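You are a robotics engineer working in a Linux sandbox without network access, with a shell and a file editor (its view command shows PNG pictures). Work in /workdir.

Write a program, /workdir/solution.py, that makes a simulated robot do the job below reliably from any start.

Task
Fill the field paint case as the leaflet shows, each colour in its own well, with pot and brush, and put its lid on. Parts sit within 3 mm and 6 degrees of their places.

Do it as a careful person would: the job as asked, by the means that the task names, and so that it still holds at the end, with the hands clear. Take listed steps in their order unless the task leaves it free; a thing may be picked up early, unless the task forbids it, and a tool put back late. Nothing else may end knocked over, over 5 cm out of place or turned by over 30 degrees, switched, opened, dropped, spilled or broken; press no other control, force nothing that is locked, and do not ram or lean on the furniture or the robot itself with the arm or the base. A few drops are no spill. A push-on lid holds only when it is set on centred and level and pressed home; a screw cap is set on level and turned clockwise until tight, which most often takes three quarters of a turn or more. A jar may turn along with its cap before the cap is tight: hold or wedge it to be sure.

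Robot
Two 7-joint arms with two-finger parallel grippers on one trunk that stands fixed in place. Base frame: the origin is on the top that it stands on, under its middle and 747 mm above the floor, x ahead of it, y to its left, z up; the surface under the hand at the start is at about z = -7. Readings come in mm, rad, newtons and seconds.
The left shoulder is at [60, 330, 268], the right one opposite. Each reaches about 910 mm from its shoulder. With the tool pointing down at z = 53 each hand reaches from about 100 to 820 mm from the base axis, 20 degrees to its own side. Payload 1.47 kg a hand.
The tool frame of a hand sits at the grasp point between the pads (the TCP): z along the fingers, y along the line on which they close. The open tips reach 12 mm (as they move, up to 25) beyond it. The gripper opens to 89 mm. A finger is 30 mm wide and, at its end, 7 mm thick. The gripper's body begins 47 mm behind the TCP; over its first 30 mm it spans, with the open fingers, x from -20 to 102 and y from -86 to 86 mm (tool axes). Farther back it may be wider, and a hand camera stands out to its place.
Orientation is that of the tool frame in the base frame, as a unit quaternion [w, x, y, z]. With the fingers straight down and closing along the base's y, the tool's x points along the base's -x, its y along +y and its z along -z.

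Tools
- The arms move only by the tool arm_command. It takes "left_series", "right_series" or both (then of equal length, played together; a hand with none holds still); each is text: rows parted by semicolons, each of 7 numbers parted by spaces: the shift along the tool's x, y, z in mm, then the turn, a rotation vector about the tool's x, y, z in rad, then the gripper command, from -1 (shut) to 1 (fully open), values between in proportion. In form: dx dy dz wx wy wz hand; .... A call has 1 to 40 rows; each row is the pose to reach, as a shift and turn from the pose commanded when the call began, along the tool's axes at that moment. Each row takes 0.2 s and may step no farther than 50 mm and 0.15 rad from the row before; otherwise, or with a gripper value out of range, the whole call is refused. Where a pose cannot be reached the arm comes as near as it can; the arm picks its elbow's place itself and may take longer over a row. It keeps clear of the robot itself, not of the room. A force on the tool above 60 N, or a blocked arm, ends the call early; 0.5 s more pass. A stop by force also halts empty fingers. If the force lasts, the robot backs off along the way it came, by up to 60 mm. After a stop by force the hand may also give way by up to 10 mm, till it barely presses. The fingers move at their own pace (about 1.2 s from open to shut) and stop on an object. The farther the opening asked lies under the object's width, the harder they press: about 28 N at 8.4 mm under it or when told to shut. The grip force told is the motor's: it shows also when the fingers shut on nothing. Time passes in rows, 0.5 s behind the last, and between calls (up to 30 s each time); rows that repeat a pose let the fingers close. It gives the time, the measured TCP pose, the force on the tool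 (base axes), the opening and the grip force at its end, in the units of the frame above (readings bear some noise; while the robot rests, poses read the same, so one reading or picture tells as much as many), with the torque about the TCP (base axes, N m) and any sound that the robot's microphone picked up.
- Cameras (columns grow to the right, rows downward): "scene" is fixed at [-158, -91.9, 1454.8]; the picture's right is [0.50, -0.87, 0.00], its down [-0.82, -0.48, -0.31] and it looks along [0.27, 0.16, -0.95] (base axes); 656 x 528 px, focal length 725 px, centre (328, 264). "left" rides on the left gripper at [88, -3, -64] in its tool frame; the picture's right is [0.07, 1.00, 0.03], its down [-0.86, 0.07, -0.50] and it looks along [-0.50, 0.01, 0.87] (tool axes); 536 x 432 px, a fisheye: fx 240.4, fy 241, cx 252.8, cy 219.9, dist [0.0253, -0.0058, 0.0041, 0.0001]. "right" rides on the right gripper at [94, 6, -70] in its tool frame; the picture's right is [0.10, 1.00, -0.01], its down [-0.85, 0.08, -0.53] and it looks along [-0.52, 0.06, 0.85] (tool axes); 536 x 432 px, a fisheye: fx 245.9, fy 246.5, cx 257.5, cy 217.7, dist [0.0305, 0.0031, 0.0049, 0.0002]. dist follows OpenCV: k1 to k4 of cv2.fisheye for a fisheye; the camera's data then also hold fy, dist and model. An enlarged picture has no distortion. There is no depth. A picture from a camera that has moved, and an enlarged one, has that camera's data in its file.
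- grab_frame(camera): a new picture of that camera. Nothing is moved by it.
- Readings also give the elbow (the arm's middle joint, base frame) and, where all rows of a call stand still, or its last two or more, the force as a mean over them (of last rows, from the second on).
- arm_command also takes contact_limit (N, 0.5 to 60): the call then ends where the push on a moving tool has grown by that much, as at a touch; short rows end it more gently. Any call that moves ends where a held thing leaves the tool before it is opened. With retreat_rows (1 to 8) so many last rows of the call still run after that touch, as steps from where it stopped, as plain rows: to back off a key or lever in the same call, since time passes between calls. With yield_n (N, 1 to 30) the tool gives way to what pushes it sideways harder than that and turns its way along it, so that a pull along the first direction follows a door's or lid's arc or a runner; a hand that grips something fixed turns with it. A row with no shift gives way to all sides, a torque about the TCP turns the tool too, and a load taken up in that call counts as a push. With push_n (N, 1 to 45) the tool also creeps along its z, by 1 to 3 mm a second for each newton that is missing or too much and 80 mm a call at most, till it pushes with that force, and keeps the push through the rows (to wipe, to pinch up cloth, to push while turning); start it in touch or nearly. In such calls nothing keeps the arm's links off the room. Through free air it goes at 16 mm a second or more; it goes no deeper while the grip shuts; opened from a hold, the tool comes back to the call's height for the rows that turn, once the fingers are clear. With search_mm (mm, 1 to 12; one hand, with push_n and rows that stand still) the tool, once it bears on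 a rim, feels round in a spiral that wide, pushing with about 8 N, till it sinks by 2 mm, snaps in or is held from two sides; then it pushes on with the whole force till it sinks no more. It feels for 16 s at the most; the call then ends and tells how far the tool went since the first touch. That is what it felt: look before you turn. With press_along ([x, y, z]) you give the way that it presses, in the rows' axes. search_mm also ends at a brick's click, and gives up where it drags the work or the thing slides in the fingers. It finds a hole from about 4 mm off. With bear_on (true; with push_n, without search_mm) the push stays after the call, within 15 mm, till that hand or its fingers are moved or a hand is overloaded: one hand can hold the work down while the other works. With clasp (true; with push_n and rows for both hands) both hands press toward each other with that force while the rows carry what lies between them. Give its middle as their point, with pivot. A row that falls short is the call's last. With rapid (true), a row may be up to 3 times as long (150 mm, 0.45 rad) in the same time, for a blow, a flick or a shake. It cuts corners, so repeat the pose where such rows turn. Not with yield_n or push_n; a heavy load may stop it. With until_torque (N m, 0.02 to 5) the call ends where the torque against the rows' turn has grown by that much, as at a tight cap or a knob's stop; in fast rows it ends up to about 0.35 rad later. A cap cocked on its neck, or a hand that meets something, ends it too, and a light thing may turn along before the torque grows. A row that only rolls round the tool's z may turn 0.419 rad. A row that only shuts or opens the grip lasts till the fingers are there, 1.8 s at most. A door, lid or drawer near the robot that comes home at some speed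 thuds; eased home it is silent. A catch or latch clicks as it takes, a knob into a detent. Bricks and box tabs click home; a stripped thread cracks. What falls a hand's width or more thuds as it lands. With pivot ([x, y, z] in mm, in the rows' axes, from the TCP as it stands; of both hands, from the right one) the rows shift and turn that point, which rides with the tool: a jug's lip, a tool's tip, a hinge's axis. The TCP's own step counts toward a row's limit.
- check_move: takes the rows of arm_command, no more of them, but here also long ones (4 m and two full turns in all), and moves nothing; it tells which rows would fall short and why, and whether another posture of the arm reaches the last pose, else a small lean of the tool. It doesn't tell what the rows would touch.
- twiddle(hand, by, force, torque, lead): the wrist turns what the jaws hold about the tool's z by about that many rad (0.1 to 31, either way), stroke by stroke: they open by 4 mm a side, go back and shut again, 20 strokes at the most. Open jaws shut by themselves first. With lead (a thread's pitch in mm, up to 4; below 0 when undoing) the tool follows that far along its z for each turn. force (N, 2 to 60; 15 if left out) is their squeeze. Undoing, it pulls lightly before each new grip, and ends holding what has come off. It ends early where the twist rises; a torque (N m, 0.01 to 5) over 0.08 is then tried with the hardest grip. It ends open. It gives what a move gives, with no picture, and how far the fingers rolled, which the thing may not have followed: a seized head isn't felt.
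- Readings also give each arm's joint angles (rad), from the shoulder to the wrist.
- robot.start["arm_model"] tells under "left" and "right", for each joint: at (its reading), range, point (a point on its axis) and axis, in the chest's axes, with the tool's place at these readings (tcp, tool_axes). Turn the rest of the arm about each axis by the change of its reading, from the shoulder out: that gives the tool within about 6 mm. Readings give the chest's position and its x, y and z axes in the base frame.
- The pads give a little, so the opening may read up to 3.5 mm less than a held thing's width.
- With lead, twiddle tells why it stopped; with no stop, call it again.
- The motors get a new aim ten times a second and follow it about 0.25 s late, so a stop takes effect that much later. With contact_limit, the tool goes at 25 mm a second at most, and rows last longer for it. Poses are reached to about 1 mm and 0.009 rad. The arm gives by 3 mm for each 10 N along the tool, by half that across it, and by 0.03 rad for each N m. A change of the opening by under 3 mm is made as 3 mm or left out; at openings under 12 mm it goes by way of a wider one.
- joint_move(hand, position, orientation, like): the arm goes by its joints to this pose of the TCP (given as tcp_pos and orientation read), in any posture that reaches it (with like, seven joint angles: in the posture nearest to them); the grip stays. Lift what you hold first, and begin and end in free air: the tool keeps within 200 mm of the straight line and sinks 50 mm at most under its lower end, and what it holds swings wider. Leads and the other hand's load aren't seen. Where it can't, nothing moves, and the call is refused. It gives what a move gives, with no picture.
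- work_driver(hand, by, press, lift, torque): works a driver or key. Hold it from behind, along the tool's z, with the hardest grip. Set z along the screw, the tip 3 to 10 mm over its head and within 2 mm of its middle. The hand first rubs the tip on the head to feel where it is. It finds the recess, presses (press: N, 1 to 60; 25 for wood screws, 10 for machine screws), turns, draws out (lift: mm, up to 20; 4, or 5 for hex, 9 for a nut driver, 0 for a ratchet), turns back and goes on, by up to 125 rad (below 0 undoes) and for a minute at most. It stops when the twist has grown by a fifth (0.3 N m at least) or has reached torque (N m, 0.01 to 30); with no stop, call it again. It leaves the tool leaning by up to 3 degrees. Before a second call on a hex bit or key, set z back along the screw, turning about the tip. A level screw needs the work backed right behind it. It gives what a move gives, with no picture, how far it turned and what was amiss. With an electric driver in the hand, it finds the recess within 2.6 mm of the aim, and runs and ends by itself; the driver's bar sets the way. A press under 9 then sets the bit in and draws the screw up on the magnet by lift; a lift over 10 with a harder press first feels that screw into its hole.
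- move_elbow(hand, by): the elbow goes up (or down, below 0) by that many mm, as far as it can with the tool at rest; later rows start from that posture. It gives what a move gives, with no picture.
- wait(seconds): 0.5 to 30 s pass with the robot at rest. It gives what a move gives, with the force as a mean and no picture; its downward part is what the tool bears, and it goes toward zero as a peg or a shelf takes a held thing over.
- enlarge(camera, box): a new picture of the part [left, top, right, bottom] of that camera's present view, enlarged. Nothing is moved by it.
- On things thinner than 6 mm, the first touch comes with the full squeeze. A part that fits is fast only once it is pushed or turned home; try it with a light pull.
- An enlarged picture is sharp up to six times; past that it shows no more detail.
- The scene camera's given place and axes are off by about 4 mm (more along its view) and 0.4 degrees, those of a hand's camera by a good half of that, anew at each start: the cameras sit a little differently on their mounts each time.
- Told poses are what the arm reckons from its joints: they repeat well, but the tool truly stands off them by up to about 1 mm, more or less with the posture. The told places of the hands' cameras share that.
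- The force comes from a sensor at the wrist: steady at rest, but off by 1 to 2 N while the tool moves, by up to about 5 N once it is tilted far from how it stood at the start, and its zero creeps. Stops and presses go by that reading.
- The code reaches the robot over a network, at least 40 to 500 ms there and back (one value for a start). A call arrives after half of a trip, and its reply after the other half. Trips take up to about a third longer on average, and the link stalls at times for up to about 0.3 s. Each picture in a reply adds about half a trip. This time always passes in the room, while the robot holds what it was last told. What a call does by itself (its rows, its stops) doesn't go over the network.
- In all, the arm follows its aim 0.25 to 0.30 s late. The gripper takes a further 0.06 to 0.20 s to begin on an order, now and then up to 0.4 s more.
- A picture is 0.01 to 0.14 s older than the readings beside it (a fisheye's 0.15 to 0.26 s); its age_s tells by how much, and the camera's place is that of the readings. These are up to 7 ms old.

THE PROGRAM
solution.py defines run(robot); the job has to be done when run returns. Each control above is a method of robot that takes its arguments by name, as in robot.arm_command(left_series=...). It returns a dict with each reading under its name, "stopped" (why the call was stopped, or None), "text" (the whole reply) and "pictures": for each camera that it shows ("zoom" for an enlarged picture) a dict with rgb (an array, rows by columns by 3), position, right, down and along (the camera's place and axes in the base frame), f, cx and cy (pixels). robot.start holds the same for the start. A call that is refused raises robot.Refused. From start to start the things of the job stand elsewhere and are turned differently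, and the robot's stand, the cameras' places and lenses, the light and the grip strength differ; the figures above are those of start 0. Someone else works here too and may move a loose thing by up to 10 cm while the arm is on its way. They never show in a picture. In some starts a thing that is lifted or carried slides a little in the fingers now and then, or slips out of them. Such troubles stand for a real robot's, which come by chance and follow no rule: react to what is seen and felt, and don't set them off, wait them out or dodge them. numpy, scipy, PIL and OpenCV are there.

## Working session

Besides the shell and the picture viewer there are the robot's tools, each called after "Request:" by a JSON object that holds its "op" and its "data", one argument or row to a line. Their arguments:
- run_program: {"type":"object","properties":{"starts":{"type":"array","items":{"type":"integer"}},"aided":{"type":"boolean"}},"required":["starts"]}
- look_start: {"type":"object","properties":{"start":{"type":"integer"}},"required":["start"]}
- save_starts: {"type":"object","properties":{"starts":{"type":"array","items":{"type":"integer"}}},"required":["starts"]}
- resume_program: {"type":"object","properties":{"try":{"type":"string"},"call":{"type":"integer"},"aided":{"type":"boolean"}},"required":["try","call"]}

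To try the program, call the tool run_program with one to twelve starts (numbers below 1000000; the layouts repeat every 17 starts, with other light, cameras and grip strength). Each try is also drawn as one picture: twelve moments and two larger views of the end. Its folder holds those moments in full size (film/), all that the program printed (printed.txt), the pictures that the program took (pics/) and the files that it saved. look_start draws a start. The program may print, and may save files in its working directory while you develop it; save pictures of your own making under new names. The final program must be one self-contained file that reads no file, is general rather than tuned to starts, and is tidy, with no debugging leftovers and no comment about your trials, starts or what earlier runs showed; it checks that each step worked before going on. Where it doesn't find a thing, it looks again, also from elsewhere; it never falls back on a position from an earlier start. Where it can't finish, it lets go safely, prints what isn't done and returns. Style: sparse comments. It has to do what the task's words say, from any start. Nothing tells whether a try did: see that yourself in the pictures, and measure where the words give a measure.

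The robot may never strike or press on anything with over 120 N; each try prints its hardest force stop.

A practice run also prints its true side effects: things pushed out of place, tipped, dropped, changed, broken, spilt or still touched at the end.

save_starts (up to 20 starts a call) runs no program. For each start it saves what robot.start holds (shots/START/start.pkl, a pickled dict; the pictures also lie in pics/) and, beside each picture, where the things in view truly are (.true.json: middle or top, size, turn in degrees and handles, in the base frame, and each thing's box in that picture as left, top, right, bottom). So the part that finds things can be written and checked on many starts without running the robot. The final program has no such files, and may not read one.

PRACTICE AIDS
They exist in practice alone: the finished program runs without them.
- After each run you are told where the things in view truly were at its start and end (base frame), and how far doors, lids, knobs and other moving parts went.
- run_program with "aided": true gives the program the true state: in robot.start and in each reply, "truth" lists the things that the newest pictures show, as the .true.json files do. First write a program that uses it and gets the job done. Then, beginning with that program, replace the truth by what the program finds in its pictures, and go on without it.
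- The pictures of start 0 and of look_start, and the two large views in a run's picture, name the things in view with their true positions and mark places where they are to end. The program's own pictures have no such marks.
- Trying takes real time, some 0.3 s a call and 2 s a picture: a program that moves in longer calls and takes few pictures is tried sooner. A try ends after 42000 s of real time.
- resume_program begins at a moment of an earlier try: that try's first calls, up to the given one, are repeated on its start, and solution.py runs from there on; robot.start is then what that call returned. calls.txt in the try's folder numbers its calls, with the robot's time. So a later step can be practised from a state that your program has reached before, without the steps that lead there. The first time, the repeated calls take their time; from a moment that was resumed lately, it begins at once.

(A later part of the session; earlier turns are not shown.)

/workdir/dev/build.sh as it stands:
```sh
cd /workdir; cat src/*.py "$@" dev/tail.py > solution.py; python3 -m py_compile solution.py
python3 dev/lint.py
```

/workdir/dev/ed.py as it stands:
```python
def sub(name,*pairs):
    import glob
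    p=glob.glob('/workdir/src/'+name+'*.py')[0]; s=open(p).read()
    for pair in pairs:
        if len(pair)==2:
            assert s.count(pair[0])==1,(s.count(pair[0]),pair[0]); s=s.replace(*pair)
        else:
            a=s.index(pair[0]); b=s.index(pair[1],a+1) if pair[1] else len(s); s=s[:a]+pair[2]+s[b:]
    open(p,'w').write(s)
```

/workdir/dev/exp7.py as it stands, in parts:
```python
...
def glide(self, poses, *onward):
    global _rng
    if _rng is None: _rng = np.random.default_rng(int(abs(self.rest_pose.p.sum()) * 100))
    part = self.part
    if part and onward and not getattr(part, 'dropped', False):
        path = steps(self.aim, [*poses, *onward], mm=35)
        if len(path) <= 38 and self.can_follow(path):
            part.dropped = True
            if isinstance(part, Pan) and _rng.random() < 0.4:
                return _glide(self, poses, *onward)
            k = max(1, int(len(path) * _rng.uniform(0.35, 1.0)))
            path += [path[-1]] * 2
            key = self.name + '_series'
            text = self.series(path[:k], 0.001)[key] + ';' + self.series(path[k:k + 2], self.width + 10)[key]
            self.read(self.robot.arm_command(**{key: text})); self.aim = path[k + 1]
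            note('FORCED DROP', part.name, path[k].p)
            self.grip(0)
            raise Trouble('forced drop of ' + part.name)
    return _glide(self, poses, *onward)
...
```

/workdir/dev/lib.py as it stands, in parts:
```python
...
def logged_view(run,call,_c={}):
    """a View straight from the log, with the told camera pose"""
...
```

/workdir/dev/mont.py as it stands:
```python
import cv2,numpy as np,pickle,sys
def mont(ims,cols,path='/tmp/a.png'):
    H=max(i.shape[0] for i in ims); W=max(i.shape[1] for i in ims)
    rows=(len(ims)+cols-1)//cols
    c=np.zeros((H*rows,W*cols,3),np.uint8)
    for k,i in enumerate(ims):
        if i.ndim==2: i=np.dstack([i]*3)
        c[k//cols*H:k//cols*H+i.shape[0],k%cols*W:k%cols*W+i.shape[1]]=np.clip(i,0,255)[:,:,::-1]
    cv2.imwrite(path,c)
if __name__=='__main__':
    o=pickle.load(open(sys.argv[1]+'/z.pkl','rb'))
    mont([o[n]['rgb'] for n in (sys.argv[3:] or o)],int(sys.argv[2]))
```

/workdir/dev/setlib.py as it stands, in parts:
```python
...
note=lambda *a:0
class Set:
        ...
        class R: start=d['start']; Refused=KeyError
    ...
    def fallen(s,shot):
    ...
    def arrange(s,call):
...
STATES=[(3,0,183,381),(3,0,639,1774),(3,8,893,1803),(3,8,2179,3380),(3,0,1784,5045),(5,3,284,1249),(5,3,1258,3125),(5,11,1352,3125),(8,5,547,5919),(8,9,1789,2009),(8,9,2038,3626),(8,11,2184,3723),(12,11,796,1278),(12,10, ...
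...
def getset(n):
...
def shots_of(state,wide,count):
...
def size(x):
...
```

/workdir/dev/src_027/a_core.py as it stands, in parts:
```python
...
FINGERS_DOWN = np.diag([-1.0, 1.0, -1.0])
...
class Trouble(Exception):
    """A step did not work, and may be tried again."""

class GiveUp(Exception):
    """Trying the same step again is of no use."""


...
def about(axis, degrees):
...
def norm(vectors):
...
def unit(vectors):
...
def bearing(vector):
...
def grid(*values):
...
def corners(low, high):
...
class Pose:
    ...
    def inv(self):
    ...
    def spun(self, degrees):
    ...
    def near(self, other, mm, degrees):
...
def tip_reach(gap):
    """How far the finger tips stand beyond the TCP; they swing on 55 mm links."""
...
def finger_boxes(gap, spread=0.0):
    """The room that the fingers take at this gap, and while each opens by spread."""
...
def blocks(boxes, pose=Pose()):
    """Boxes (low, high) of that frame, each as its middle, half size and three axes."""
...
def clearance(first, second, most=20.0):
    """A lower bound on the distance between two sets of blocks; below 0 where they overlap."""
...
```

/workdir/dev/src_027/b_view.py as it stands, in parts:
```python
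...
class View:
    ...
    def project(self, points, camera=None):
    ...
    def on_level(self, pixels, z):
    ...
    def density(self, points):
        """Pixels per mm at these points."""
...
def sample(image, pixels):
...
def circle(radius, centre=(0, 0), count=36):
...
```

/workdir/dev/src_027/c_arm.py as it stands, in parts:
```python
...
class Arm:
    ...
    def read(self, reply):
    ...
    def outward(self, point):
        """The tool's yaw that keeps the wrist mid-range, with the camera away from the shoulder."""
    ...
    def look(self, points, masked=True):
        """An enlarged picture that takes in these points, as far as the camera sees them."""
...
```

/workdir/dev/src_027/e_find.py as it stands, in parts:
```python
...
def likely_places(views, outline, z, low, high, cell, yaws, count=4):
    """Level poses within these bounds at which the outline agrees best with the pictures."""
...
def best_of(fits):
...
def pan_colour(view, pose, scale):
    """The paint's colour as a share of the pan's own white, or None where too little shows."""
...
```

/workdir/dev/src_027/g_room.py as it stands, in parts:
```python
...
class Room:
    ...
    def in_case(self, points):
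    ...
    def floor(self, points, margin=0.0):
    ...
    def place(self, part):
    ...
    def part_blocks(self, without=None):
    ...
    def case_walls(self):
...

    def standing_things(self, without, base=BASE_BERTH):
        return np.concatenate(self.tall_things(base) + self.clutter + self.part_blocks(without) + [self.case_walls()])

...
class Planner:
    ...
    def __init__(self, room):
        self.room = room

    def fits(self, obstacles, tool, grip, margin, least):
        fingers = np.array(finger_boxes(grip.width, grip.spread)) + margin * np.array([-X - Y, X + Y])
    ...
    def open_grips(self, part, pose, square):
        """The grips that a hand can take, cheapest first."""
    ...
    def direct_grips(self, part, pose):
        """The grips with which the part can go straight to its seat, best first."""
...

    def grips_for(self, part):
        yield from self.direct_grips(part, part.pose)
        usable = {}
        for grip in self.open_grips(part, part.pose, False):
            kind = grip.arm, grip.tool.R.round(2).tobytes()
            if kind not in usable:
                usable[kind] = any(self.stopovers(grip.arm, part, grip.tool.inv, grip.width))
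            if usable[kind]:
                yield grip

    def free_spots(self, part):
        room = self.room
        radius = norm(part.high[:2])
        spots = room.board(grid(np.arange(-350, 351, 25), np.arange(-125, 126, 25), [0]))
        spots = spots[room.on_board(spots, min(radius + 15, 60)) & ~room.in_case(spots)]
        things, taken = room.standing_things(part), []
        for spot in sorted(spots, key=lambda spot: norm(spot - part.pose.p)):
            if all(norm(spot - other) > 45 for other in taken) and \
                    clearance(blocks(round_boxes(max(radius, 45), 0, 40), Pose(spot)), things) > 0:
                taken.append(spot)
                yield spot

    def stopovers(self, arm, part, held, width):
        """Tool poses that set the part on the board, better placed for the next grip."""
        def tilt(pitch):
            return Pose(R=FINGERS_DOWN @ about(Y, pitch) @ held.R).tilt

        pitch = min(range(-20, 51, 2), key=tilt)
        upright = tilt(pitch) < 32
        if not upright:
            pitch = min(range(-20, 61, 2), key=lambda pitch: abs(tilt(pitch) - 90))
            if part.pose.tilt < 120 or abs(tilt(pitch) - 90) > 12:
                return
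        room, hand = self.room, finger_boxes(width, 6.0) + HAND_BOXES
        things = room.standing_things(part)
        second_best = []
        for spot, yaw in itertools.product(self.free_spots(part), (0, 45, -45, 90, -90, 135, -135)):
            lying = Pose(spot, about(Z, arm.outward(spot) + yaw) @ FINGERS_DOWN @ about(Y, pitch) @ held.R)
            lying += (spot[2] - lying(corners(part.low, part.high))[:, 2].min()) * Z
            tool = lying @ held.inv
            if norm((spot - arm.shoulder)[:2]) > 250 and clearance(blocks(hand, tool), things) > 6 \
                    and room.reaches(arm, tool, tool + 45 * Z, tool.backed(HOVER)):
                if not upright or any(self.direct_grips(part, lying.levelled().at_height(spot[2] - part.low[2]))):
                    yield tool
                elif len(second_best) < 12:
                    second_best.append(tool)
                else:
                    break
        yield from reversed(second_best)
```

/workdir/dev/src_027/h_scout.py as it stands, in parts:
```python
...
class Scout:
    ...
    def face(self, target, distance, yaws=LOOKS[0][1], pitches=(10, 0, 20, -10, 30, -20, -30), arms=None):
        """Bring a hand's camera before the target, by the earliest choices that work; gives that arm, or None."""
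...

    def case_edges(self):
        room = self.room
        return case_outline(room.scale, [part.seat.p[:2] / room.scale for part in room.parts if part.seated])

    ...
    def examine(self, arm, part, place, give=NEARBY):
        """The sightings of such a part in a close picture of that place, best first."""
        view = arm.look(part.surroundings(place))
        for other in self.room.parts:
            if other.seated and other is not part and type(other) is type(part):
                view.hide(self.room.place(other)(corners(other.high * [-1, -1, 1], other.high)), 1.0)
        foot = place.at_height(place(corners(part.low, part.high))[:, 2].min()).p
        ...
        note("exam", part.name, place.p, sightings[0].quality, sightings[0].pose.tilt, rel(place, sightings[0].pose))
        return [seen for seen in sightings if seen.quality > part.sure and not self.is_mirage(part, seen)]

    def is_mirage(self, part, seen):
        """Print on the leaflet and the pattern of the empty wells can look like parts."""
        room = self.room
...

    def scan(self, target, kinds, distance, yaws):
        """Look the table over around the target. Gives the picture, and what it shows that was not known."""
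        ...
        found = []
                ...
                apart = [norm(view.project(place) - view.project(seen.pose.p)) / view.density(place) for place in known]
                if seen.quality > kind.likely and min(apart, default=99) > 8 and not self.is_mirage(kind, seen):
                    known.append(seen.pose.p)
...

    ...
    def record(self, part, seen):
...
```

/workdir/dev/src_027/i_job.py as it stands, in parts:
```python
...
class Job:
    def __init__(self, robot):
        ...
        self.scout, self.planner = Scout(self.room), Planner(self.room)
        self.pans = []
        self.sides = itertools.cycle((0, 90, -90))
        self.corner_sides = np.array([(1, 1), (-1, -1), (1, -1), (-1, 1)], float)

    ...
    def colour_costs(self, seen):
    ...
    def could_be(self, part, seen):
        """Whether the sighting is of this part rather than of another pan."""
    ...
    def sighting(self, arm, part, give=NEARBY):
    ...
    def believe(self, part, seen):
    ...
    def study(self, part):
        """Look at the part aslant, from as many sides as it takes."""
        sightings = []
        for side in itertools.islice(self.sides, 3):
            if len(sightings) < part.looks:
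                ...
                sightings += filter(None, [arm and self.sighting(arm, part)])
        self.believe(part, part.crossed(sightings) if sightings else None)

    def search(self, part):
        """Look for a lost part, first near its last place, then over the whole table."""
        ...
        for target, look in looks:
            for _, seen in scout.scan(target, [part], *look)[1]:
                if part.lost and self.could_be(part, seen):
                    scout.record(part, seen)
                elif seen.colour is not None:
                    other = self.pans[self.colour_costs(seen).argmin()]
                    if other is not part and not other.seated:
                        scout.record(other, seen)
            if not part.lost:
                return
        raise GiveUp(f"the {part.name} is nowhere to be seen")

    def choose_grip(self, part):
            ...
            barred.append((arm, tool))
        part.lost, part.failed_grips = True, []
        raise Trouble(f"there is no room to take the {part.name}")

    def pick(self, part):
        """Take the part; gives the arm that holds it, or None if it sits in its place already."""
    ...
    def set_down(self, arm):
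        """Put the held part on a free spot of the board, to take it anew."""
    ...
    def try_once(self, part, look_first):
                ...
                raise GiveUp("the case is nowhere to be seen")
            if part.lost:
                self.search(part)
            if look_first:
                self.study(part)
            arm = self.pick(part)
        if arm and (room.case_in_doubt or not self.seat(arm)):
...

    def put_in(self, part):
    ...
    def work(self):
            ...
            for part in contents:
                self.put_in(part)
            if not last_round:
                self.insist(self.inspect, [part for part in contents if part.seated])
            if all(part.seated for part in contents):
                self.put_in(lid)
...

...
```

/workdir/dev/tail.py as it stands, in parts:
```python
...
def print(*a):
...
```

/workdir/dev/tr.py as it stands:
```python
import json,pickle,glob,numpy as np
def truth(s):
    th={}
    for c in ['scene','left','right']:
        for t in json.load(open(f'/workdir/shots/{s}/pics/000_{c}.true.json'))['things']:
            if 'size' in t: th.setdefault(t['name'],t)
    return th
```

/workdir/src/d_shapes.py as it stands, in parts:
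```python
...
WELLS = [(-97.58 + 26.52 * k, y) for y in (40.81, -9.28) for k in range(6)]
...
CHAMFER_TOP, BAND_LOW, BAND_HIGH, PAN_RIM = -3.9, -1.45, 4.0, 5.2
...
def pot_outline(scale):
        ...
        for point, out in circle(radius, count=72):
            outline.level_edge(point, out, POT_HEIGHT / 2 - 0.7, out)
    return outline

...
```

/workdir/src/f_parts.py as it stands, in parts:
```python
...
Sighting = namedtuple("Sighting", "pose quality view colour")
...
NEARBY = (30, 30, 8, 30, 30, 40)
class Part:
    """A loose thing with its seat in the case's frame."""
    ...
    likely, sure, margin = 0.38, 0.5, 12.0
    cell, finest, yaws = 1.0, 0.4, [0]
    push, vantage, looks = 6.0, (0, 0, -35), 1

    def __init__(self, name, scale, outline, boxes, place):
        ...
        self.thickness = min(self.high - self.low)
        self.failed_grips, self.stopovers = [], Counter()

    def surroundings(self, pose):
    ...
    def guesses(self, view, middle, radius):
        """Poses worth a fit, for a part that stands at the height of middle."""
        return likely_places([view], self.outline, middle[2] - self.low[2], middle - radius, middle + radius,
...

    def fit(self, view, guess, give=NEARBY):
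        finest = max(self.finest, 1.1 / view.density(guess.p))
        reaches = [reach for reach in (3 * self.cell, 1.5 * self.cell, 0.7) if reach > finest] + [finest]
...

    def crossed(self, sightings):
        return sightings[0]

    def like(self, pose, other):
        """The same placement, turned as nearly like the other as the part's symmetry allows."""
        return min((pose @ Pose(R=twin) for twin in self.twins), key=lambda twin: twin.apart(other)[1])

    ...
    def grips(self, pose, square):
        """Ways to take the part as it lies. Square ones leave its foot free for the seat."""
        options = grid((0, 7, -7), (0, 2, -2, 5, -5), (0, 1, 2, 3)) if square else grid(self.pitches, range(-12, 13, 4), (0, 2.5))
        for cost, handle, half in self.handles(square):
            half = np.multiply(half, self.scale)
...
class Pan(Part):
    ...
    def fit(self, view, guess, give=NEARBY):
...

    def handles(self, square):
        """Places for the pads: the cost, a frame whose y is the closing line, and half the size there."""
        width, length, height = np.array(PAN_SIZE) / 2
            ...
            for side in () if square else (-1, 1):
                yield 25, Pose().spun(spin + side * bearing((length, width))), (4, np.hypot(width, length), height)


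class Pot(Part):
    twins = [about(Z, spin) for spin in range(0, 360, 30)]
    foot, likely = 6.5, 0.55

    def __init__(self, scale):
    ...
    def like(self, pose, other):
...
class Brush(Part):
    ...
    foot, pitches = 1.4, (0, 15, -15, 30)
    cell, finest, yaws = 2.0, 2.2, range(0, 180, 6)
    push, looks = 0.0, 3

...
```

```bash
cd /workdir && python3 - <<'E'
exec(open('/workdir/dev/ed.py').read())
sub('f',("""        options = grid((0, 7, -7), (0, 2, -2, 5, -5), (0, 1, 2, 3)) if square else grid(self.pitches, range(-12, 13, 4), (0, 2.5))
""","""        if square:
            options = grid((0, 7, -7), (0, 2, -2, 5, -5), (0, 1, 2, 3))
        else:
            options = grid(self.pitches, range(-16, 17, 4), (0, 2.5, 5.5, 9))
"""),
("""                yield 25, Pose().spun(spin + side * bearing((length, width))), (4, np.hypot(width, length), height)
""","""                yield 25, Pose().spun(spin + side * bearing((length, width))), (4, np.hypot(width, length), height)
            if not square:
                yield 30, Pose(R=about(X, spin - 90)), (width, height, length)
"""))
sub('g',("    def grips_for(self, part):","    def free_spots",'''    def grips_for(self, part):
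        """Grips that serve for the seat, then those that help to right the part, then any that frees it."""
        yield from self.direct_grips(part, part.pose)
        helpful, others = {}, []
        for grip in self.open_grips(part, part.pose, False):
            kind = grip.arm, grip.tool.R.round(2).tobytes()
            if kind not in helpful:
                helpful[kind] = any(self.stopovers(grip.arm, part, grip.tool.inv, grip.width, anyhow=False))
            if helpful[kind]:
                yield grip
            else:
                others.append(grip)
        yield from others

'''),
("    def stopovers(self","        room, hand = self.room, finger_boxes(width, 6.0)",'''    def stopovers(self, arm, part, held, width, anyhow=True):
        """Tool poses that set the part on the board: upright, or nearer to that, or else anyhow."""
        def turned(pitch):
            return Pose(R=FINGERS_DOWN @ about(Y, pitch) @ held.R)

        pitch = min(range(-20, 51, 2), key=lambda pitch: turned(pitch).tilt)
        upright = turned(pitch).tilt < 32
        if not upright:
            pitch = min(range(-20, 61, 2), key=lambda pitch: abs(turned(pitch).tilt - 90))
            if part.pose.tilt < 120 or abs(turned(pitch).tilt - 90) > 12:
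                if not anyhow:
                    return
                pitch = max(range(-20, 61, 2), key=lambda pitch: abs(turned(pitch).R[2]).max())
'''),
("Pose(spot, about(Z, arm.outward(spot) + yaw) @ FINGERS_DOWN @ about(Y, pitch) @ held.R)","Pose(spot, about(Z, arm.outward(spot) + yaw)) @ turned(pitch)"),
("    def standing_things(",'''    def has_room(self, part, pose):
        """Whether the part could lie there, allowing for the errors of sight."""
        points = pose(corners(part.low, part.high))
        things = np.concatenate(self.part_blocks(part) + [self.case_walls()])
        return (points[:, 2] - self.floor(points, 4.0)).min() > -6 and clearance(blocks(part.boxes, pose), things) > -3

    def standing_things('''))
sub('h',("        self.room = room\n","        self.room = room\n        self.sides = itertools.cycle((0, 90, -90))\n"),
("    def case_edges(self):",'''    def aslant(self, part, target):
        """Gives the arm each time that its camera looks at the part from another side."""
        for side in itertools.islice(self.sides, 3):
            yaws = side + np.array([0, 25, -25, 50, -50])
            yield from filter(None, [self.face(target, 170 + norm(part.high), yaws, (-15, -5, 5, 15, 30, -25))])

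    def case_edges(self):'''),
("""        return [seen for seen in sightings if seen.quality > part.sure and not self.is_mirage(part, seen)]
""","""        return [seen for seen in sightings if seen.quality > part.sure and not self.is_mirage(part, seen, place)]
"""),
("    def is_mirage(self","    def scan(",'''    def is_mirage(self, part, seen, expected):
        """Print on the leaflet and the pattern of the wells can look like parts."""
        room = self.room
        if not isinstance(part, Pan) or not room.in_case(seen.pose.p):
            return room.leaflet.inv(seen.pose.p)[2] < 0
        if seen.pose.tilt > 50:
            return not part.like(seen.pose, expected).near(expected, norm(expected.p - seen.view.camera.p) / 15, 25)
        top = seen.pose(PAN_RIM * Z)
        ray = top - seen.view.camera.p
        spot = room.case.inv(top + ray * (room.case.p[2] - 1.5 - top[2]) / ray[2])
        lengthwise = abs(seen.pose.R[:, 1] @ room.case.R[:, 0]) < 0.12
        return seen.quality < 0.62 and lengthwise and norm(np.multiply(WELLS, room.scale) - spot[:2]).min() < 3.5

    def cross_check(self, pan, seen):
        """The sighting as a look from another side bears it out, or None."""
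        ray = unit(seen.pose.p - seen.view.camera.p)
        for arm in self.aslant(pan, seen.pose.p):
            view = arm.look(pan.surroundings(seen.pose))
            if unit(seen.pose.p - view.camera.p) @ ray < 0.94:
                guesses = [seen.pose + depth * ray for depth in range(-20, 21, 5)]
                pose, quality = best_of(pan.outline.fit([seen.view, view], guess, (3, 1.5, 0.6)) for guess in guesses)
                note("cross", pan.name, seen.quality, quality, pose.p, pose.tilt, self.room.has_room(pan, pose))
                real = quality > pan.sure and self.room.has_room(pan, pose)
                return Sighting(pose, quality, view, pan_colour(view, pose, pan.scale)) if real else None
        return None

'''),
("not self.is_mirage(kind, seen):","not self.is_mirage(kind, seen, seen.pose):"))
sub('i',("        self.sides = itertools.cycle((0, 90, -90))\n",""),
("        sightings = []\n        for side in","        self.believe(part, part.crossed",'''        looks = (self.sighting(arm, part) for arm in self.scout.aslant(part, part.pose.p))
        sightings = list(itertools.islice(filter(None, looks), part.looks))
'''),
("            for _, seen in scout.scan(target, [part], *look)[1]:","        raise GiveUp(f\"the {part.name} is nowhere",'''            for _, seen in scout.scan(target, [part], *look)[1]:
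                seen = scout.cross_check(part, seen) if isinstance(part, Pan) else seen
                if seen and self.could_be(part, seen):
                    scout.record(part, seen)
                    return
                if seen and seen.colour is not None:
                    other = self.pans[self.colour_costs(seen).argmin()]
                    if other is not part and not other.seated:
                        scout.record(other, seen)
'''),
("""            if part.lost:
                self.search(part)
            if look_first:
""","""            if part.lost:
                self.search(part)
                look_first = not isinstance(part, Pan)
            if look_first:
"""))
E
sh dev/build.sh
cat > dev/cramped.py <<'E'
exec(open('/workdir/dev/setlib.py').read())
import time,os
P=pickle.load(open('/workdir/dev/fallen.pkl','rb')) if os.path.exists('/workdir/dev/fallen.pkl') else {}
for st in STATES:
    n,j,a,b=st; S=getset(n); room=S.room; part=room.parts[j]
    cs=shots_of(st,False,3)+shots_of(st,True,2); c=cs[0]; S.arrange(c); t=S.shots[c]['truth'][j]
    cs=[k for k in cs if norm(S.shots[k]['truth'][j][0]-t[0])<2]
    if st not in P:
        V=[S.view(k) for k in cs]
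        gs=[Pose(t[0],about(Z,t[1]+y)@about(ax,t[2])) for y in (0,90,180,270) for ax in (X,Y)]
        pose,q=best_of(part.outline.fit(V,g,(3,1.5,0.6),(1,1,1,30,30,30)) for g in gs); P[st]=(pose.p,pose.R,q)
    part.pose=Pose(*P[st][:2]); part.lost=False; t0=time.time()
    g=next(S.job.planner.grips_for(part),None)
    txt=''
    if g:
        tool=part.pose@g.tool; so=next(S.job.planner.stopovers(g.arm,part,g.tool.inv,g.width),None)
        txt='%s c%.0f w%.0f sp%.0f lean%.0f pads%s -> %s'%(g.arm.name,g.cost,g.width,g.spread,180-tool.tilt,(g.tool.inv.p-tip_reach(g.width)*Z).round(),so and round((so@g.tool.inv).tilt))
    print(n,'p%d'%(j+1),'q%.2f'%P[st][2],room.case.inv(part.pose.p).round(),round(part.pose.tilt),'%.0fs'%(time.time()-t0),txt,flush=True)
pickle.dump(P,open('/workdir/dev/fallen.pkl','wb'))
E
timeout 560 python3 dev/cramped.py
```

```text
3 p1 q0.80 [-32.  40.   6.] 180 1s right c17 w32 sp8 lean20 pads[12.  0. -3.] -> 100
3 p1 q0.47 [-23.  55.   5.] 174 3s 
3 p9 q0.77 [95. 20.  4.] 172 1s left c36 w21 sp5 lean14 pads[0. 0. 4.] -> 100
3 p9 q0.65 [103.  17.   6.] 168 1s left c23 w21 sp5 lean8 pads[ 4.  0. -3.] -> 100
3 p1 q0.52 [-24.  54.   5.] 177 3s 
5 p4 q0.74 [-28.  50.   9.] 92 3s right c51 w12 sp8 lean2 pads[0. 0. 3.] -> 90
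5 p4 q0.51 [-27.  49.  10.] 92 1s right c34 w21 sp5 lean12 pads[ 8. -0.  3.] -> 30
5 p12 q0.70 [42. -9.  5.] 170 1s left c32 w21 sp8 lean11 pads[-4. -0.  3.] -> 100
8 p6 q0.68 [-74.  66.  10.] 92 1s left c26 w32 sp5 lean32 pads[16.  0. -4.] -> 10
8 p10 q0.77 [ 11. -13.   9.] 91 1s left c17 w32 sp8 lean14 pads[ 8.  0. -0.] -> 30
8 p10 q0.87 [14. -9.  6.] 91 1s left c14 w32 sp5 lean11 pads[ 8.  0. -4.] -> 30
8 p12 q0.80 [-233.  -44.   -2.] 179 1s left c13 w32 sp8 lean21 pads[4. 0. 0.] -> 100
12 p12 q0.38 [-95.  63.  22.] 89 1s left c23 w20 sp8 lean10 pads[ 8.  0. -1.] -> 30
12 p11 q0.65 [-38. -52.   6.] 178 1s left c30 w20 sp8 lean18 pads[12. -0. -3.] -> 100
12 p12 q0.63 [-96.  48.  13.] 176 2s right c43 w20 sp3 lean16 pads[ 8. -0.  0.] -> 100
```

```bash
cd /workdir; cat > /tmp/t.py <<'E'
exec(open('/workdir/dev/setlib.py').read())
ims=[]
for st in ((8,13,2450,3600),(8,13,3667,5919),(3,13,1822,2055)):
    S=getset(st[0]); W=shots_of(st,True,9); C=shots_of(st,False,9); print(st,W,C,S.shots[W[0]]['truth'][13])
    for c in (C[:3]+W)[:7]:
        v=S.view(c); t=S.shots[c]['truth'][st[1]][0]; u=v.project(t); r=38*v.density(t)
        M=np.array([[90/r,0,90-u[0]*90/r],[0,90/r,90-u[1]*90/r]]); im=cv2.warpAffine(v.raw,M,(180,180)); cv2.putText(im,f'{st[0]} #{c}',(2,12),0,0.4,(255,0,0),1); ims.append(im)
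mont(ims,7)
E
python3 /tmp/t.py; grep "pot" runs/028_start3/notes.txt | sed -n '8,30p' | sed 's/  */ /g' | cut -c1-100
```

```text
(8, 13, 2450, 3600) [2451, 2455, 2461, 2498, 2540, 2544, 2715, 2746, 2751] [2462, 2468, 2472, 2476, 2482, 2545, 2720, 2844, 2933] (array([371.,  48.,  37.]), 48.0, 19, True)
(8, 13, 3667, 5919) [3810, 3814, 3820, 3826, 3869, 3873, 3946, 3963, 3969] [3965, 4065, 4115] (array([423.,  41.,  24.]), 53.0, 90, True)
(3, 13, 1822, 2055) [1822, 1826, 1831, 1922, 1956] [1827, 1832, 1836, 1957] (array([301., -61.,  23.]), 37.0, 0, True)
#1836 t2076 exam pot [296.61 -62.12 16.05] 0.56 6.56 [ 1. -5.7 -3. -3.2 -5.2 21.5]
#1840 t2082 grip pot left 28.09 38.33 8.00 [ -2.5 -4.4 -25. -7.3 -4.2 -119.8]
#1847 t2092 exam pot [295.59 -67.95 13.39] 0.40 9.03 [ 0.2 12.6 -1.1 -3.2 3.5 16.7]
#1847 t2092 TROUBLE the pot is not where it was
#1866 t2115 exam pot [295.9 -61.85 14.86] 0.56 7.39 [-0.1 -0.2 -0.1 -4. -3.6 0.1]
#1870 t2118 exam pot [295.84 -62. 14.77] 0.56 6.27 [ -0.3 -6.6 -2.5 -10. 8.1 16. ]
#1870 t2118 TROUBLE there is no room to take the pot
#1884 t2139 exam pot [296.19 -62.22 14.98] 0.55 3.92 [-0.4 -0. -0.6 -5.2 0. 4.3]
#1888 t2142 exam pot [295.74 -62.26 14.39] 0.54 6.57 [ 1.3 -5.7 -1.4 -2.4 -5.5 19.7]
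#1892 t2151 grip pot left 32.19 38.33 5.00 [ -4.1 -7. -25. -7.3 -4.2 -119.8]
#1899 t2162 exam pot [295.17 -68.14 13.32] 0.35 8.31 [-0.2 13.1 -1.2 -2.6 5.4 16. ]
#1899 t2162 TROUBLE the pot is not where it was
#1918 t2184 exam pot [295.86 -61.71 15.14] 0.49 5.78 [-1.4 -1. -2.6 -8.1 -6.2 10.6]
#1957 t2231 exam pot [299.18 -65. 15.64] 0.57 7.95 [ 0.1 0.5 0.6 2.5 -1. 2.5]
#1964 t2242 exam pot [299.4 -64.48 16.12] 0.54 6.75 [-3.2 -4.4 -4.2 0.1 -7.5 18. ]
#1966 t2242 grip pot right 29.87 38.33 8.00 [ -4.1 -7. -25. -3.7 6.3 59.9]
#1972 t2252 exam pot [294.6 -68. 12.72] 0.46 4.71 [10.2 -0.7 -2.7 3.6 -1.4 21.3]
#1972 t2252 TROUBLE the pot is not where it was
#1988 t2268 exam pot [295.78 -61.93 14.81] 0.56 5.01 [ 0.1 -0.3 0.2 -5.2 -0.3 0.3]
#1992 t2271 exam pot [295.89 -62.29 14.96] 0.60 6.20 [ 0.9 -2.9 -0.1 -5.6 3.8 -3.7]
#1992 t2271 TROUBLE there is no room to take the pot
#2006 t2292 exam pot [295.97 -62.21 14.88] 0.51 3.25 [ 0.1 0.2 0.2 -3.7 -1. 2.4]
#2010 t2297 exam pot [296.06 -62. 15.13] 0.55 5.78 [ 1.1 -5.6 -1.8 -3. -2.9 17.5]
```

View /tmp/a.png

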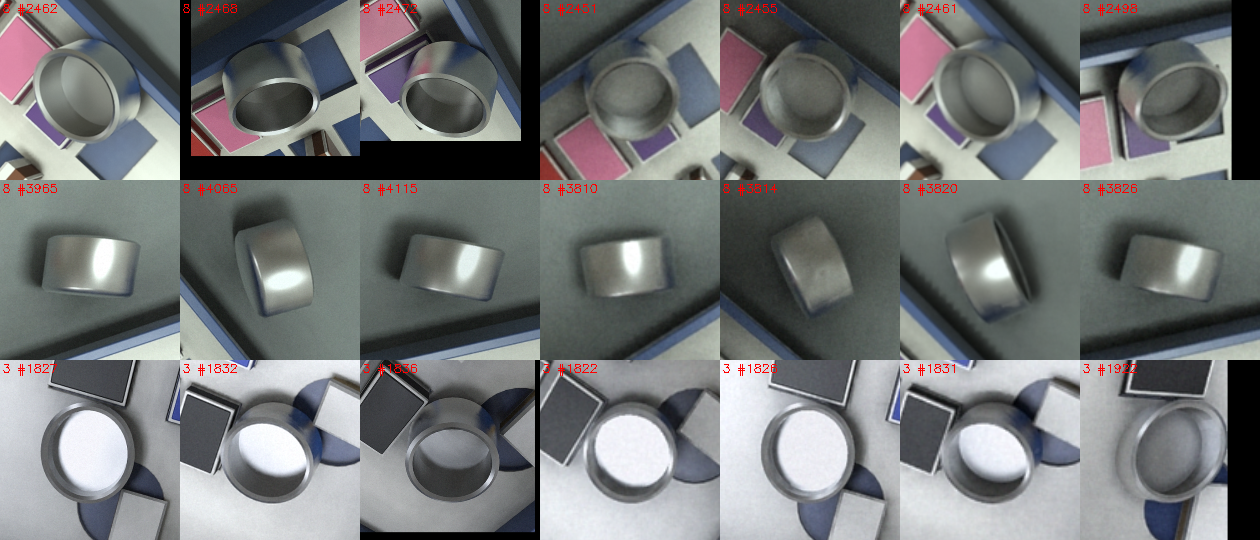

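```bash
cd /workdir && python3 - <<'E'
exec(open('/workdir/dev/ed.py').read())
sub('f',("    cell, finest, yaws = 1.0, 0.4, [0]\n","    cell, finest, yaws, perches = 1.0, 0.4, [0], (0, 9, 18, 27)\n"),
('''        """Poses worth a fit, for a part that stands at the height of middle."""''',"    def fit(self, view, guess, give=NEARBY):\n        finest",
'''        """Poses worth a fit, for a part that stands at the height of middle or is perched on something there."""
        for perch in self.perches:
            yield from likely_places([view], self.outline, middle[2] + perch - self.low[2], middle - radius, middle + radius,
                                     self.cell, self.yaws, 1 if perch else 3)

'''),
("    cell, finest, yaws = 2.0, 2.2, range(0, 180, 6)\n","    cell, finest, yaws, perches = 2.0, 2.2, range(0, 180, 6), [0]\n"))
sub('i',("        self.pans = []\n","        self.pans, self.taken_out = [], []\n"),
("""        part.lost, part.failed_grips = True, []
        raise Trouble(f"there is no room to take the {part.name}")
""","""        part.failed_grips = []
        raise Cramped(f"there is no room to take the {part.name}")

    def make_room(self, part):
        \"\"\"Take the nearest neighbour of a hemmed-in part away.\"\"\"
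        def gap(other):
            return clearance(blocks(other.boxes, self.room.place(other)), blocks(part.boxes, part.pose))

        others = [other for other in self.room.parts[:-1] if other is not part and not other.lost and gap(other) < 15]
        if others:
            other = min(others, key=gap)
            self.taken_out += [other] * other.seated
            other.pose, other.seated, other.felt_home = self.room.place(other), False, False
            self.set_down(self.pick(other))
"""),
("""            if look_first:
                self.study(part)
            arm = self.pick(part)
""","""            if look_first:
                self.study(part)
            try:
                arm = self.pick(part)
            except Cramped:
                part.cramps += 1
                if part.cramps % 2 == 0:
                    self.make_room(part)
                part.lost = True
                raise
"""),
("""                self.put_in(part)
            if not last_round""","""                self.put_in(part)
                while self.taken_out:
                    self.put_in(self.taken_out.pop())
            if not last_round"""))
sub('f',("self.failed_grips, self.stopovers = [], Counter()","self.failed_grips, self.stopovers, self.cramps = [], Counter(), 0"))
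sub('a',('class GiveUp(Exception):','class Cramped(Trouble):\n    """The fingers have no room around a part."""\n\n\nclass GiveUp(Exception):'))
E
sh dev/build.sh
cat > /tmp/t.py <<'E'
exec(open('/workdir/dev/setlib.py').read())
for st in ((8,13,2450,3600),(3,13,1822,2055)):
    S=getset(st[0]); part=S.room.parts[13]; out=[]
    for c in shots_of(st,True,6)+shots_of(st,False,4):
        v=S.view(c); x=S.shots[c]; t=x['truth'][13]; target=v.on_level(size(x)/2,S.room.board_top)
        s=best_of(part.fit(v,g) for g in part.guesses(v,target,175)); out.append('q%.2f e%.0f t%.0f'%(s.quality,norm(s.pose.p-t[0]),s.pose.tilt))
    print(st,' | '.join(out))
E
python3 /tmp/t.py
```

```text
(8, 13, 2450, 3600) q0.53 e23 t23 | q0.52 e23 t2 | q0.46 e82 t1 | q0.63 e5 t13 | q0.54 e81 t0 | q0.61 e4 t13 | q0.49 e24 t11 | q0.41 e15 t8 | q0.45 e45 t2 | q0.62 e3 t16
(3, 13, 1822, 2055) q0.69 e3 t21 | q0.80 e2 t3 | q0.78 e2 t1 | q0.48 e10 t8 | q0.83 e2 t1 | q0.82 e2 t1 | q0.63 e7 t3 | q0.88 e1 t0 | q0.56 e9 t9
```

```bash
cd /workdir && python3 - <<'E'
exec(open('/workdir/dev/ed.py').read())
sub('f',("""    def like(self, pose, other):
        return pose.spun((pose.inv @ other).yaw)
""",'''    def fit(self, view, guess, give=NEARBY):
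        """The rim's two edges are easily taken for each other, so a middling fit is shaken."""
        seen = super().fit(view, guess, give)
        for _ in range(2):
            if 0.35 < seen.quality < 0.7 and give == NEARBY:
                ray = seen.pose(self.high * Z) - view.camera.p
                shifts = [shift + farther * ray for shift, _ in circle(1.5, count=6) for farther in (-0.08, 0.08)]
                seen = best_of([seen] + [Part.fit(self, view, seen.pose + shift) for shift in shifts])
        return seen

    def like(self, pose, other):
        return pose.spun((pose.inv @ other).yaw)
'''))
E
sh dev/build.sh; time python3 /tmp/t.py; cat > /tmp/t2.py <<'E'
exec(open('/workdir/dev/setlib.py').read())
for n in (3,5,8,12):
    S=getset(n); part=S.room.parts[13]; F=[];T=[];cams=[]
    for c,x in S.shots.items():
        size(x)
        if x['gap']>80 and size(x)[0]/x['pic']['f']>0.6 and all(norm(x['cam'].p-p)>60 for p in cams) and len(cams)<14:
            cams.append(x['cam'].p); v=S.view(c); t=x['truth'][13]; target=v.on_level(size(x)/2,S.room.board_top)
            R=[part.fit(v,g) for g in part.guesses(v,target,175)]
            F+=[round(s.quality,2) for s in R if norm(s.pose.p-t[0])>50 and S.room.leaflet.inv(s.pose.p)[2]>0]; T+=sorted(round(s.quality,2) for s in R if norm(s.pose.p-t[0])<50)[-1:]
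    print(n,'false',np.array(sorted(F)[-5:]),'true',np.array(T))
E
timeout 500 python3 /tmp/t2.py
```

```text
(8, 13, 2450, 3600) q0.56 e21 t21 | q0.62 e1 t16 | q0.64 e20 t14 | q0.73 e7 t19 | q0.79 e5 t19 | q0.82 e1 t19 | q0.82 e2 t19 | q0.76 e4 t19 | q0.78 e1 t19 | q0.62 e3 t16
(3, 13, 1822, 2055) q0.69 e3 t21 | q0.80 e2 t3 | q0.78 e2 t1 | q0.68 e4 t4 | q0.83 e2 t1 | q0.82 e2 t1 | q0.84 e2 t0 | q0.88 e1 t0 | q0.56 e9 t9
3 false [0.58 0.58 0.63 0.68 0.72] true [0.87 0.79 0.77 0.79]
5 false [0.76 0.76 0.79 0.8  0.81] true [0.66]
8 false [0.59 0.6  0.64 0.75 0.76] true [0.79]
12 false [0.67 0.68 0.7  0.72 0.72] true [0.82 0.77]
real	0m12.574s
user	0m12.503s
sys	0m0.212s
```

```bash
cd /workdir && cat > /tmp/t2.py <<'E'
exec(open('/workdir/dev/setlib.py').read())
ims=[]
for n in (3,5,8,12):
  for wide in (True,False):
    S=getset(n); part=S.room.parts[13]; F=[];cams=[];O=[]
    for c,x in S.shots.items():
        size(x)
        if x['gap']>80 and wide==(size(x)[0]/x['pic']['f']>0.6) and len(cams)<(10 if wide else 45):
            mid=x['cam'](np.r_[(size(x)/2-[x['pic']['cx'],x['pic']['cy']])/x['pic']['f'],1]*300)
            if any(norm(mid-p)<25 for p in cams): continue
            cams.append(mid); v=S.view(c); t=x['truth'][13]; target=v.on_level(size(x)/2,S.room.board_top)
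            gs=list(part.guesses(v,target,175 if wide else 12)); ok=lambda s:norm(v.project(s.pose.p)-v.project(t[0]))/v.density(t[0])>40 and S.room.leaflet.inv(s.pose.p)[2]>0
            R=[s for s in (part.fit(v,g) for g in gs) if ok(s)]; O+=[s.quality for s in (Part.fit(part,v,g) for g in gs[:3]) if ok(s)]
            if R: F.append(best_of(R))
    F.sort(key=lambda s:-s.quality); print(n,wide,np.array([s.quality for s in F[:6]]),'old',np.sort(O)[::-1][:4])
    for s in F[:3]:
        v=s.view; u=v.project(s.pose.p); r=38*v.density(s.pose.p); M=np.array([[90/r,0,90-u[0]*90/r],[0,90/r,90-u[1]*90/r]]); im=cv2.warpAffine(v.raw,M,(180,180)); cv2.putText(im,'%d %.2f z%.0f t%.0f'%(n,s.quality,s.pose.p[2],s.pose.tilt),(2,12),0,0.4,(255,0,0),1); ims.append(im)
mont(ims,6)
E
timeout 570 python3 /tmp/t2.py
```

```text
3 True [0.72 0.58 0.58 0.56 0.56 0.54] old [0.55 0.54 0.51 0.49]
3 False [0.57 0.43 0.41 0.4  0.37 0.34] old [0.48 0.48 0.37 0.36]
5 True [0.7  0.69 0.58 0.55 0.54 0.54] old [0.66 0.62 0.52 0.51]
5 False [0.88 0.88 0.77 0.37 0.34 0.33] old [0.6  0.37 0.34 0.33]
8 True [0.76 0.6  0.58 0.56 0.49 0.49] old [0.6  0.56 0.47 0.46]
8 False [0.88 0.88 0.5  0.46 0.45 0.44] old [0.4  0.39 0.38 0.38]
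12 True [0.72 0.7  0.67 0.64 0.54 0.5 ] old [0.6  0.59 0.53 0.49]
12 False [0.88 0.45 0.44 0.42 0.41 0.4 ] old [0.41 0.37 0.36 0.35]
```

View /tmp/a.png

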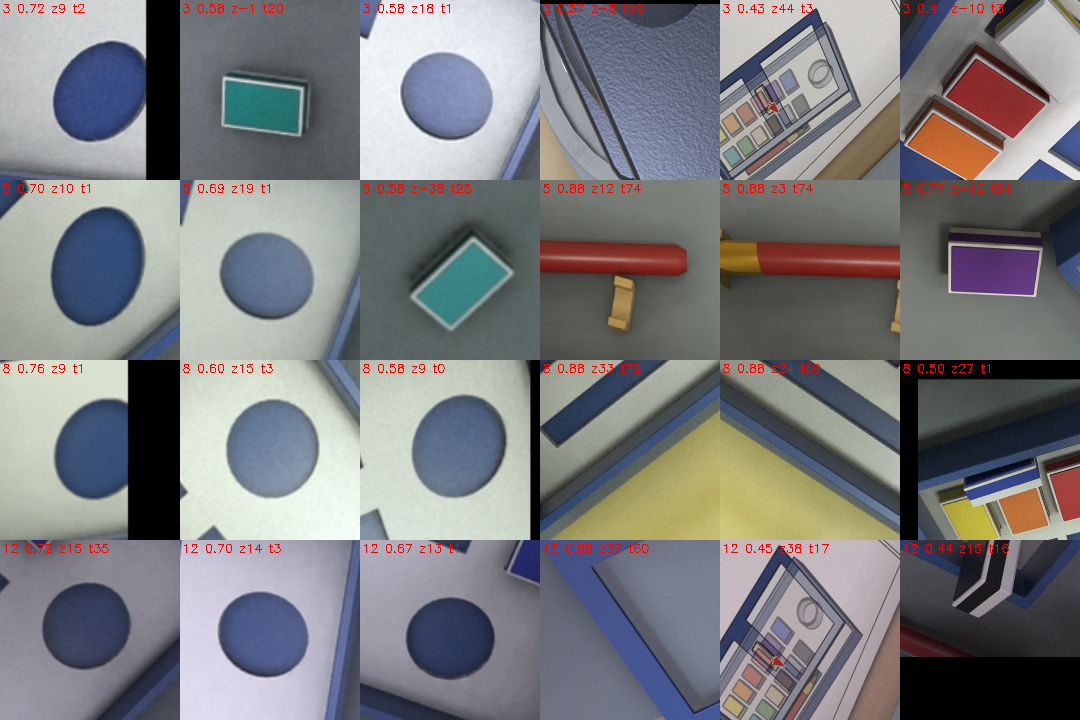

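```bash
cd /workdir && cat > /tmp/t3.py <<'E'
exec(open('/workdir/dev/lib.py').read())
A=[];B=[]
for run in sorted(glob.glob('runs/02[567]_*')):
    L=open(run+'/notes.txt').read().splitlines()
    def d(v,top): return [np.median(sample(v.warm,v.project(np.array([top+p for p,_ in circle(r)]))[None])) for r in (10,25)]
    cs=[int(l.split()[0][1:]) for l in L if 'SEATED pot' in l or 'inspect pot' in l]
    for c in cs:
        v=logged_view(run,c); p=np.array(v.truth['steel water pot']['centre']); A.append(d(v,p+9*Z))
    for c in [int(l.split()[0][1:]) for l in L if ' calib ' in l]:
        v=logged_view(run,c); B.append(d(v,p-7*Z))
for M in (A,B):
    M=np.array(M); print(len(M),np.percentile(M[:,0],[0,10,50,90,100]),np.percentile(M[:,0]-M[:,1],[0,10,50,90,100]))
E
timeout 570 python3 /tmp/t3.py; grep -h "exam pot" runs/02[567]_*/notes.txt | sed 's/.*pot \[[^]]*\] //' | awk '{print $1}' | sort -n | head -12 | tr '\n' ' '
```

```text
53 [-9.89 -6.93  1.12 11.5  17.64] [-12.93  -7.91  -1.95   0.24   7.87]
48 [-75.26 -68.47 -52.03 -40.23 -23.12] [-74.68 -66.97 -56.43 -43.16 -31.34]
0.71 0.71 0.71 0.74 0.74 0.76 0.78 0.78 0.78 0.78 0.79 0.79 
```

```bash
cd /workdir && python3 - <<'E'
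exec(open('/workdir/dev/ed.py').read())
sub('d',("POT_HEIGHT / 2 - 0.7, out)","POT_HEIGHT / 2 - 0.7, out, (Z, 0.4))"))
sub('h',("    def is_mirage(self","    def cross_check(",'''    def is_mirage(self, part, seen, expected):
        """Print on the leaflet and the wells of the case can look like parts."""
        room = self.room
        if room.in_case(seen.pose.p):
            return part.is_only_a_well(seen, room.case, expected)
        return room.leaflet.inv(seen.pose.p)[2] < 0

'''))
sub('f',("""    def crossed(self, sightings):
        return sightings[0]
""","""    def is_only_a_well(self, seen, case, expected):
        return False

    def crossed(self, sightings):
        return sightings[0]
"""),
("""    def handles(self, square):
        \"\"\"Places for the pads""",'''    def is_only_a_well(self, seen, case, expected):
        """Among the wells, a toppled pan is believed only where it was seen before."""
        top = seen.pose(PAN_RIM * Z)
        ray = top - seen.view.camera.p
        if seen.pose.tilt > 50:
            return not self.like(seen.pose, expected).near(expected, norm(ray) / 15, 25)
        spot = case.inv(top + ray * (case.p[2] - 1.5 - top[2]) / ray[2])
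        lengthwise = abs(seen.pose.R[:, 1] @ case.R[:, 0]) < 0.12
        return seen.quality < 0.62 and lengthwise and norm(np.multiply(WELLS, self.scale) - spot[:2]).min() < 3.5

    def handles(self, square):
        """Places for the pads'''),
("""    def like(self, pose, other):
        return pose.spun((pose.inv @ other).yaw)
""",'''    def is_only_a_well(self, seen, case, expected):
        """The empty well is blue inside."""
        rings = seen.pose([[point + self.high * Z for point, _ in circle(radius)] for radius in (10, 25)])
        inside, outside = np.median(sample(seen.view.warm, seen.view.project(rings)), 1)
        return inside < min(outside, 15) - 22

    def like(self, pose, other):
        return pose.spun((pose.inv @ other).yaw)
'''),("    foot, likely = 6.5, 0.55\n","    foot, likely, sure = 6.5, 0.55, 0.58\n"))
E
sh dev/build.sh; python3 /tmp/t.py
python3 - <<'E'
s=open('/workdir/dev/exp7.py').read()
s=s.replace("_rng.random() < 0.4","_rng.random() < 0.55")
s+='''
class Cap(BaseException): pass
_put = Job.put_in
def put_in(self, part):
    _put(self, part)
    if not part.seated: raise GiveUp('experiment ends at ' + part.name)
Job.put_in = put_in
'''
open('/workdir/dev/exp7.py','w').write(s)
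E
sh dev/build.sh dev/exp7.py
```

```text
(8, 13, 2450, 3600) q0.56 e21 t21 | q0.62 e1 t16 | q0.64 e20 t14 | q0.73 e7 t19 | q0.79 e5 t19 | q0.82 e1 t19 | q0.82 e2 t19 | q0.76 e4 t19 | q0.78 e1 t19 | q0.62 e3 t16
(3, 13, 1822, 2055) q0.69 e3 t21 | q0.80 e2 t3 | q0.78 e2 t1 | q0.68 e4 t4 | q0.83 e2 t1 | q0.82 e2 t1 | q0.84 e2 t0 | q0.88 e1 t0 | q0.56 e9 t9
```

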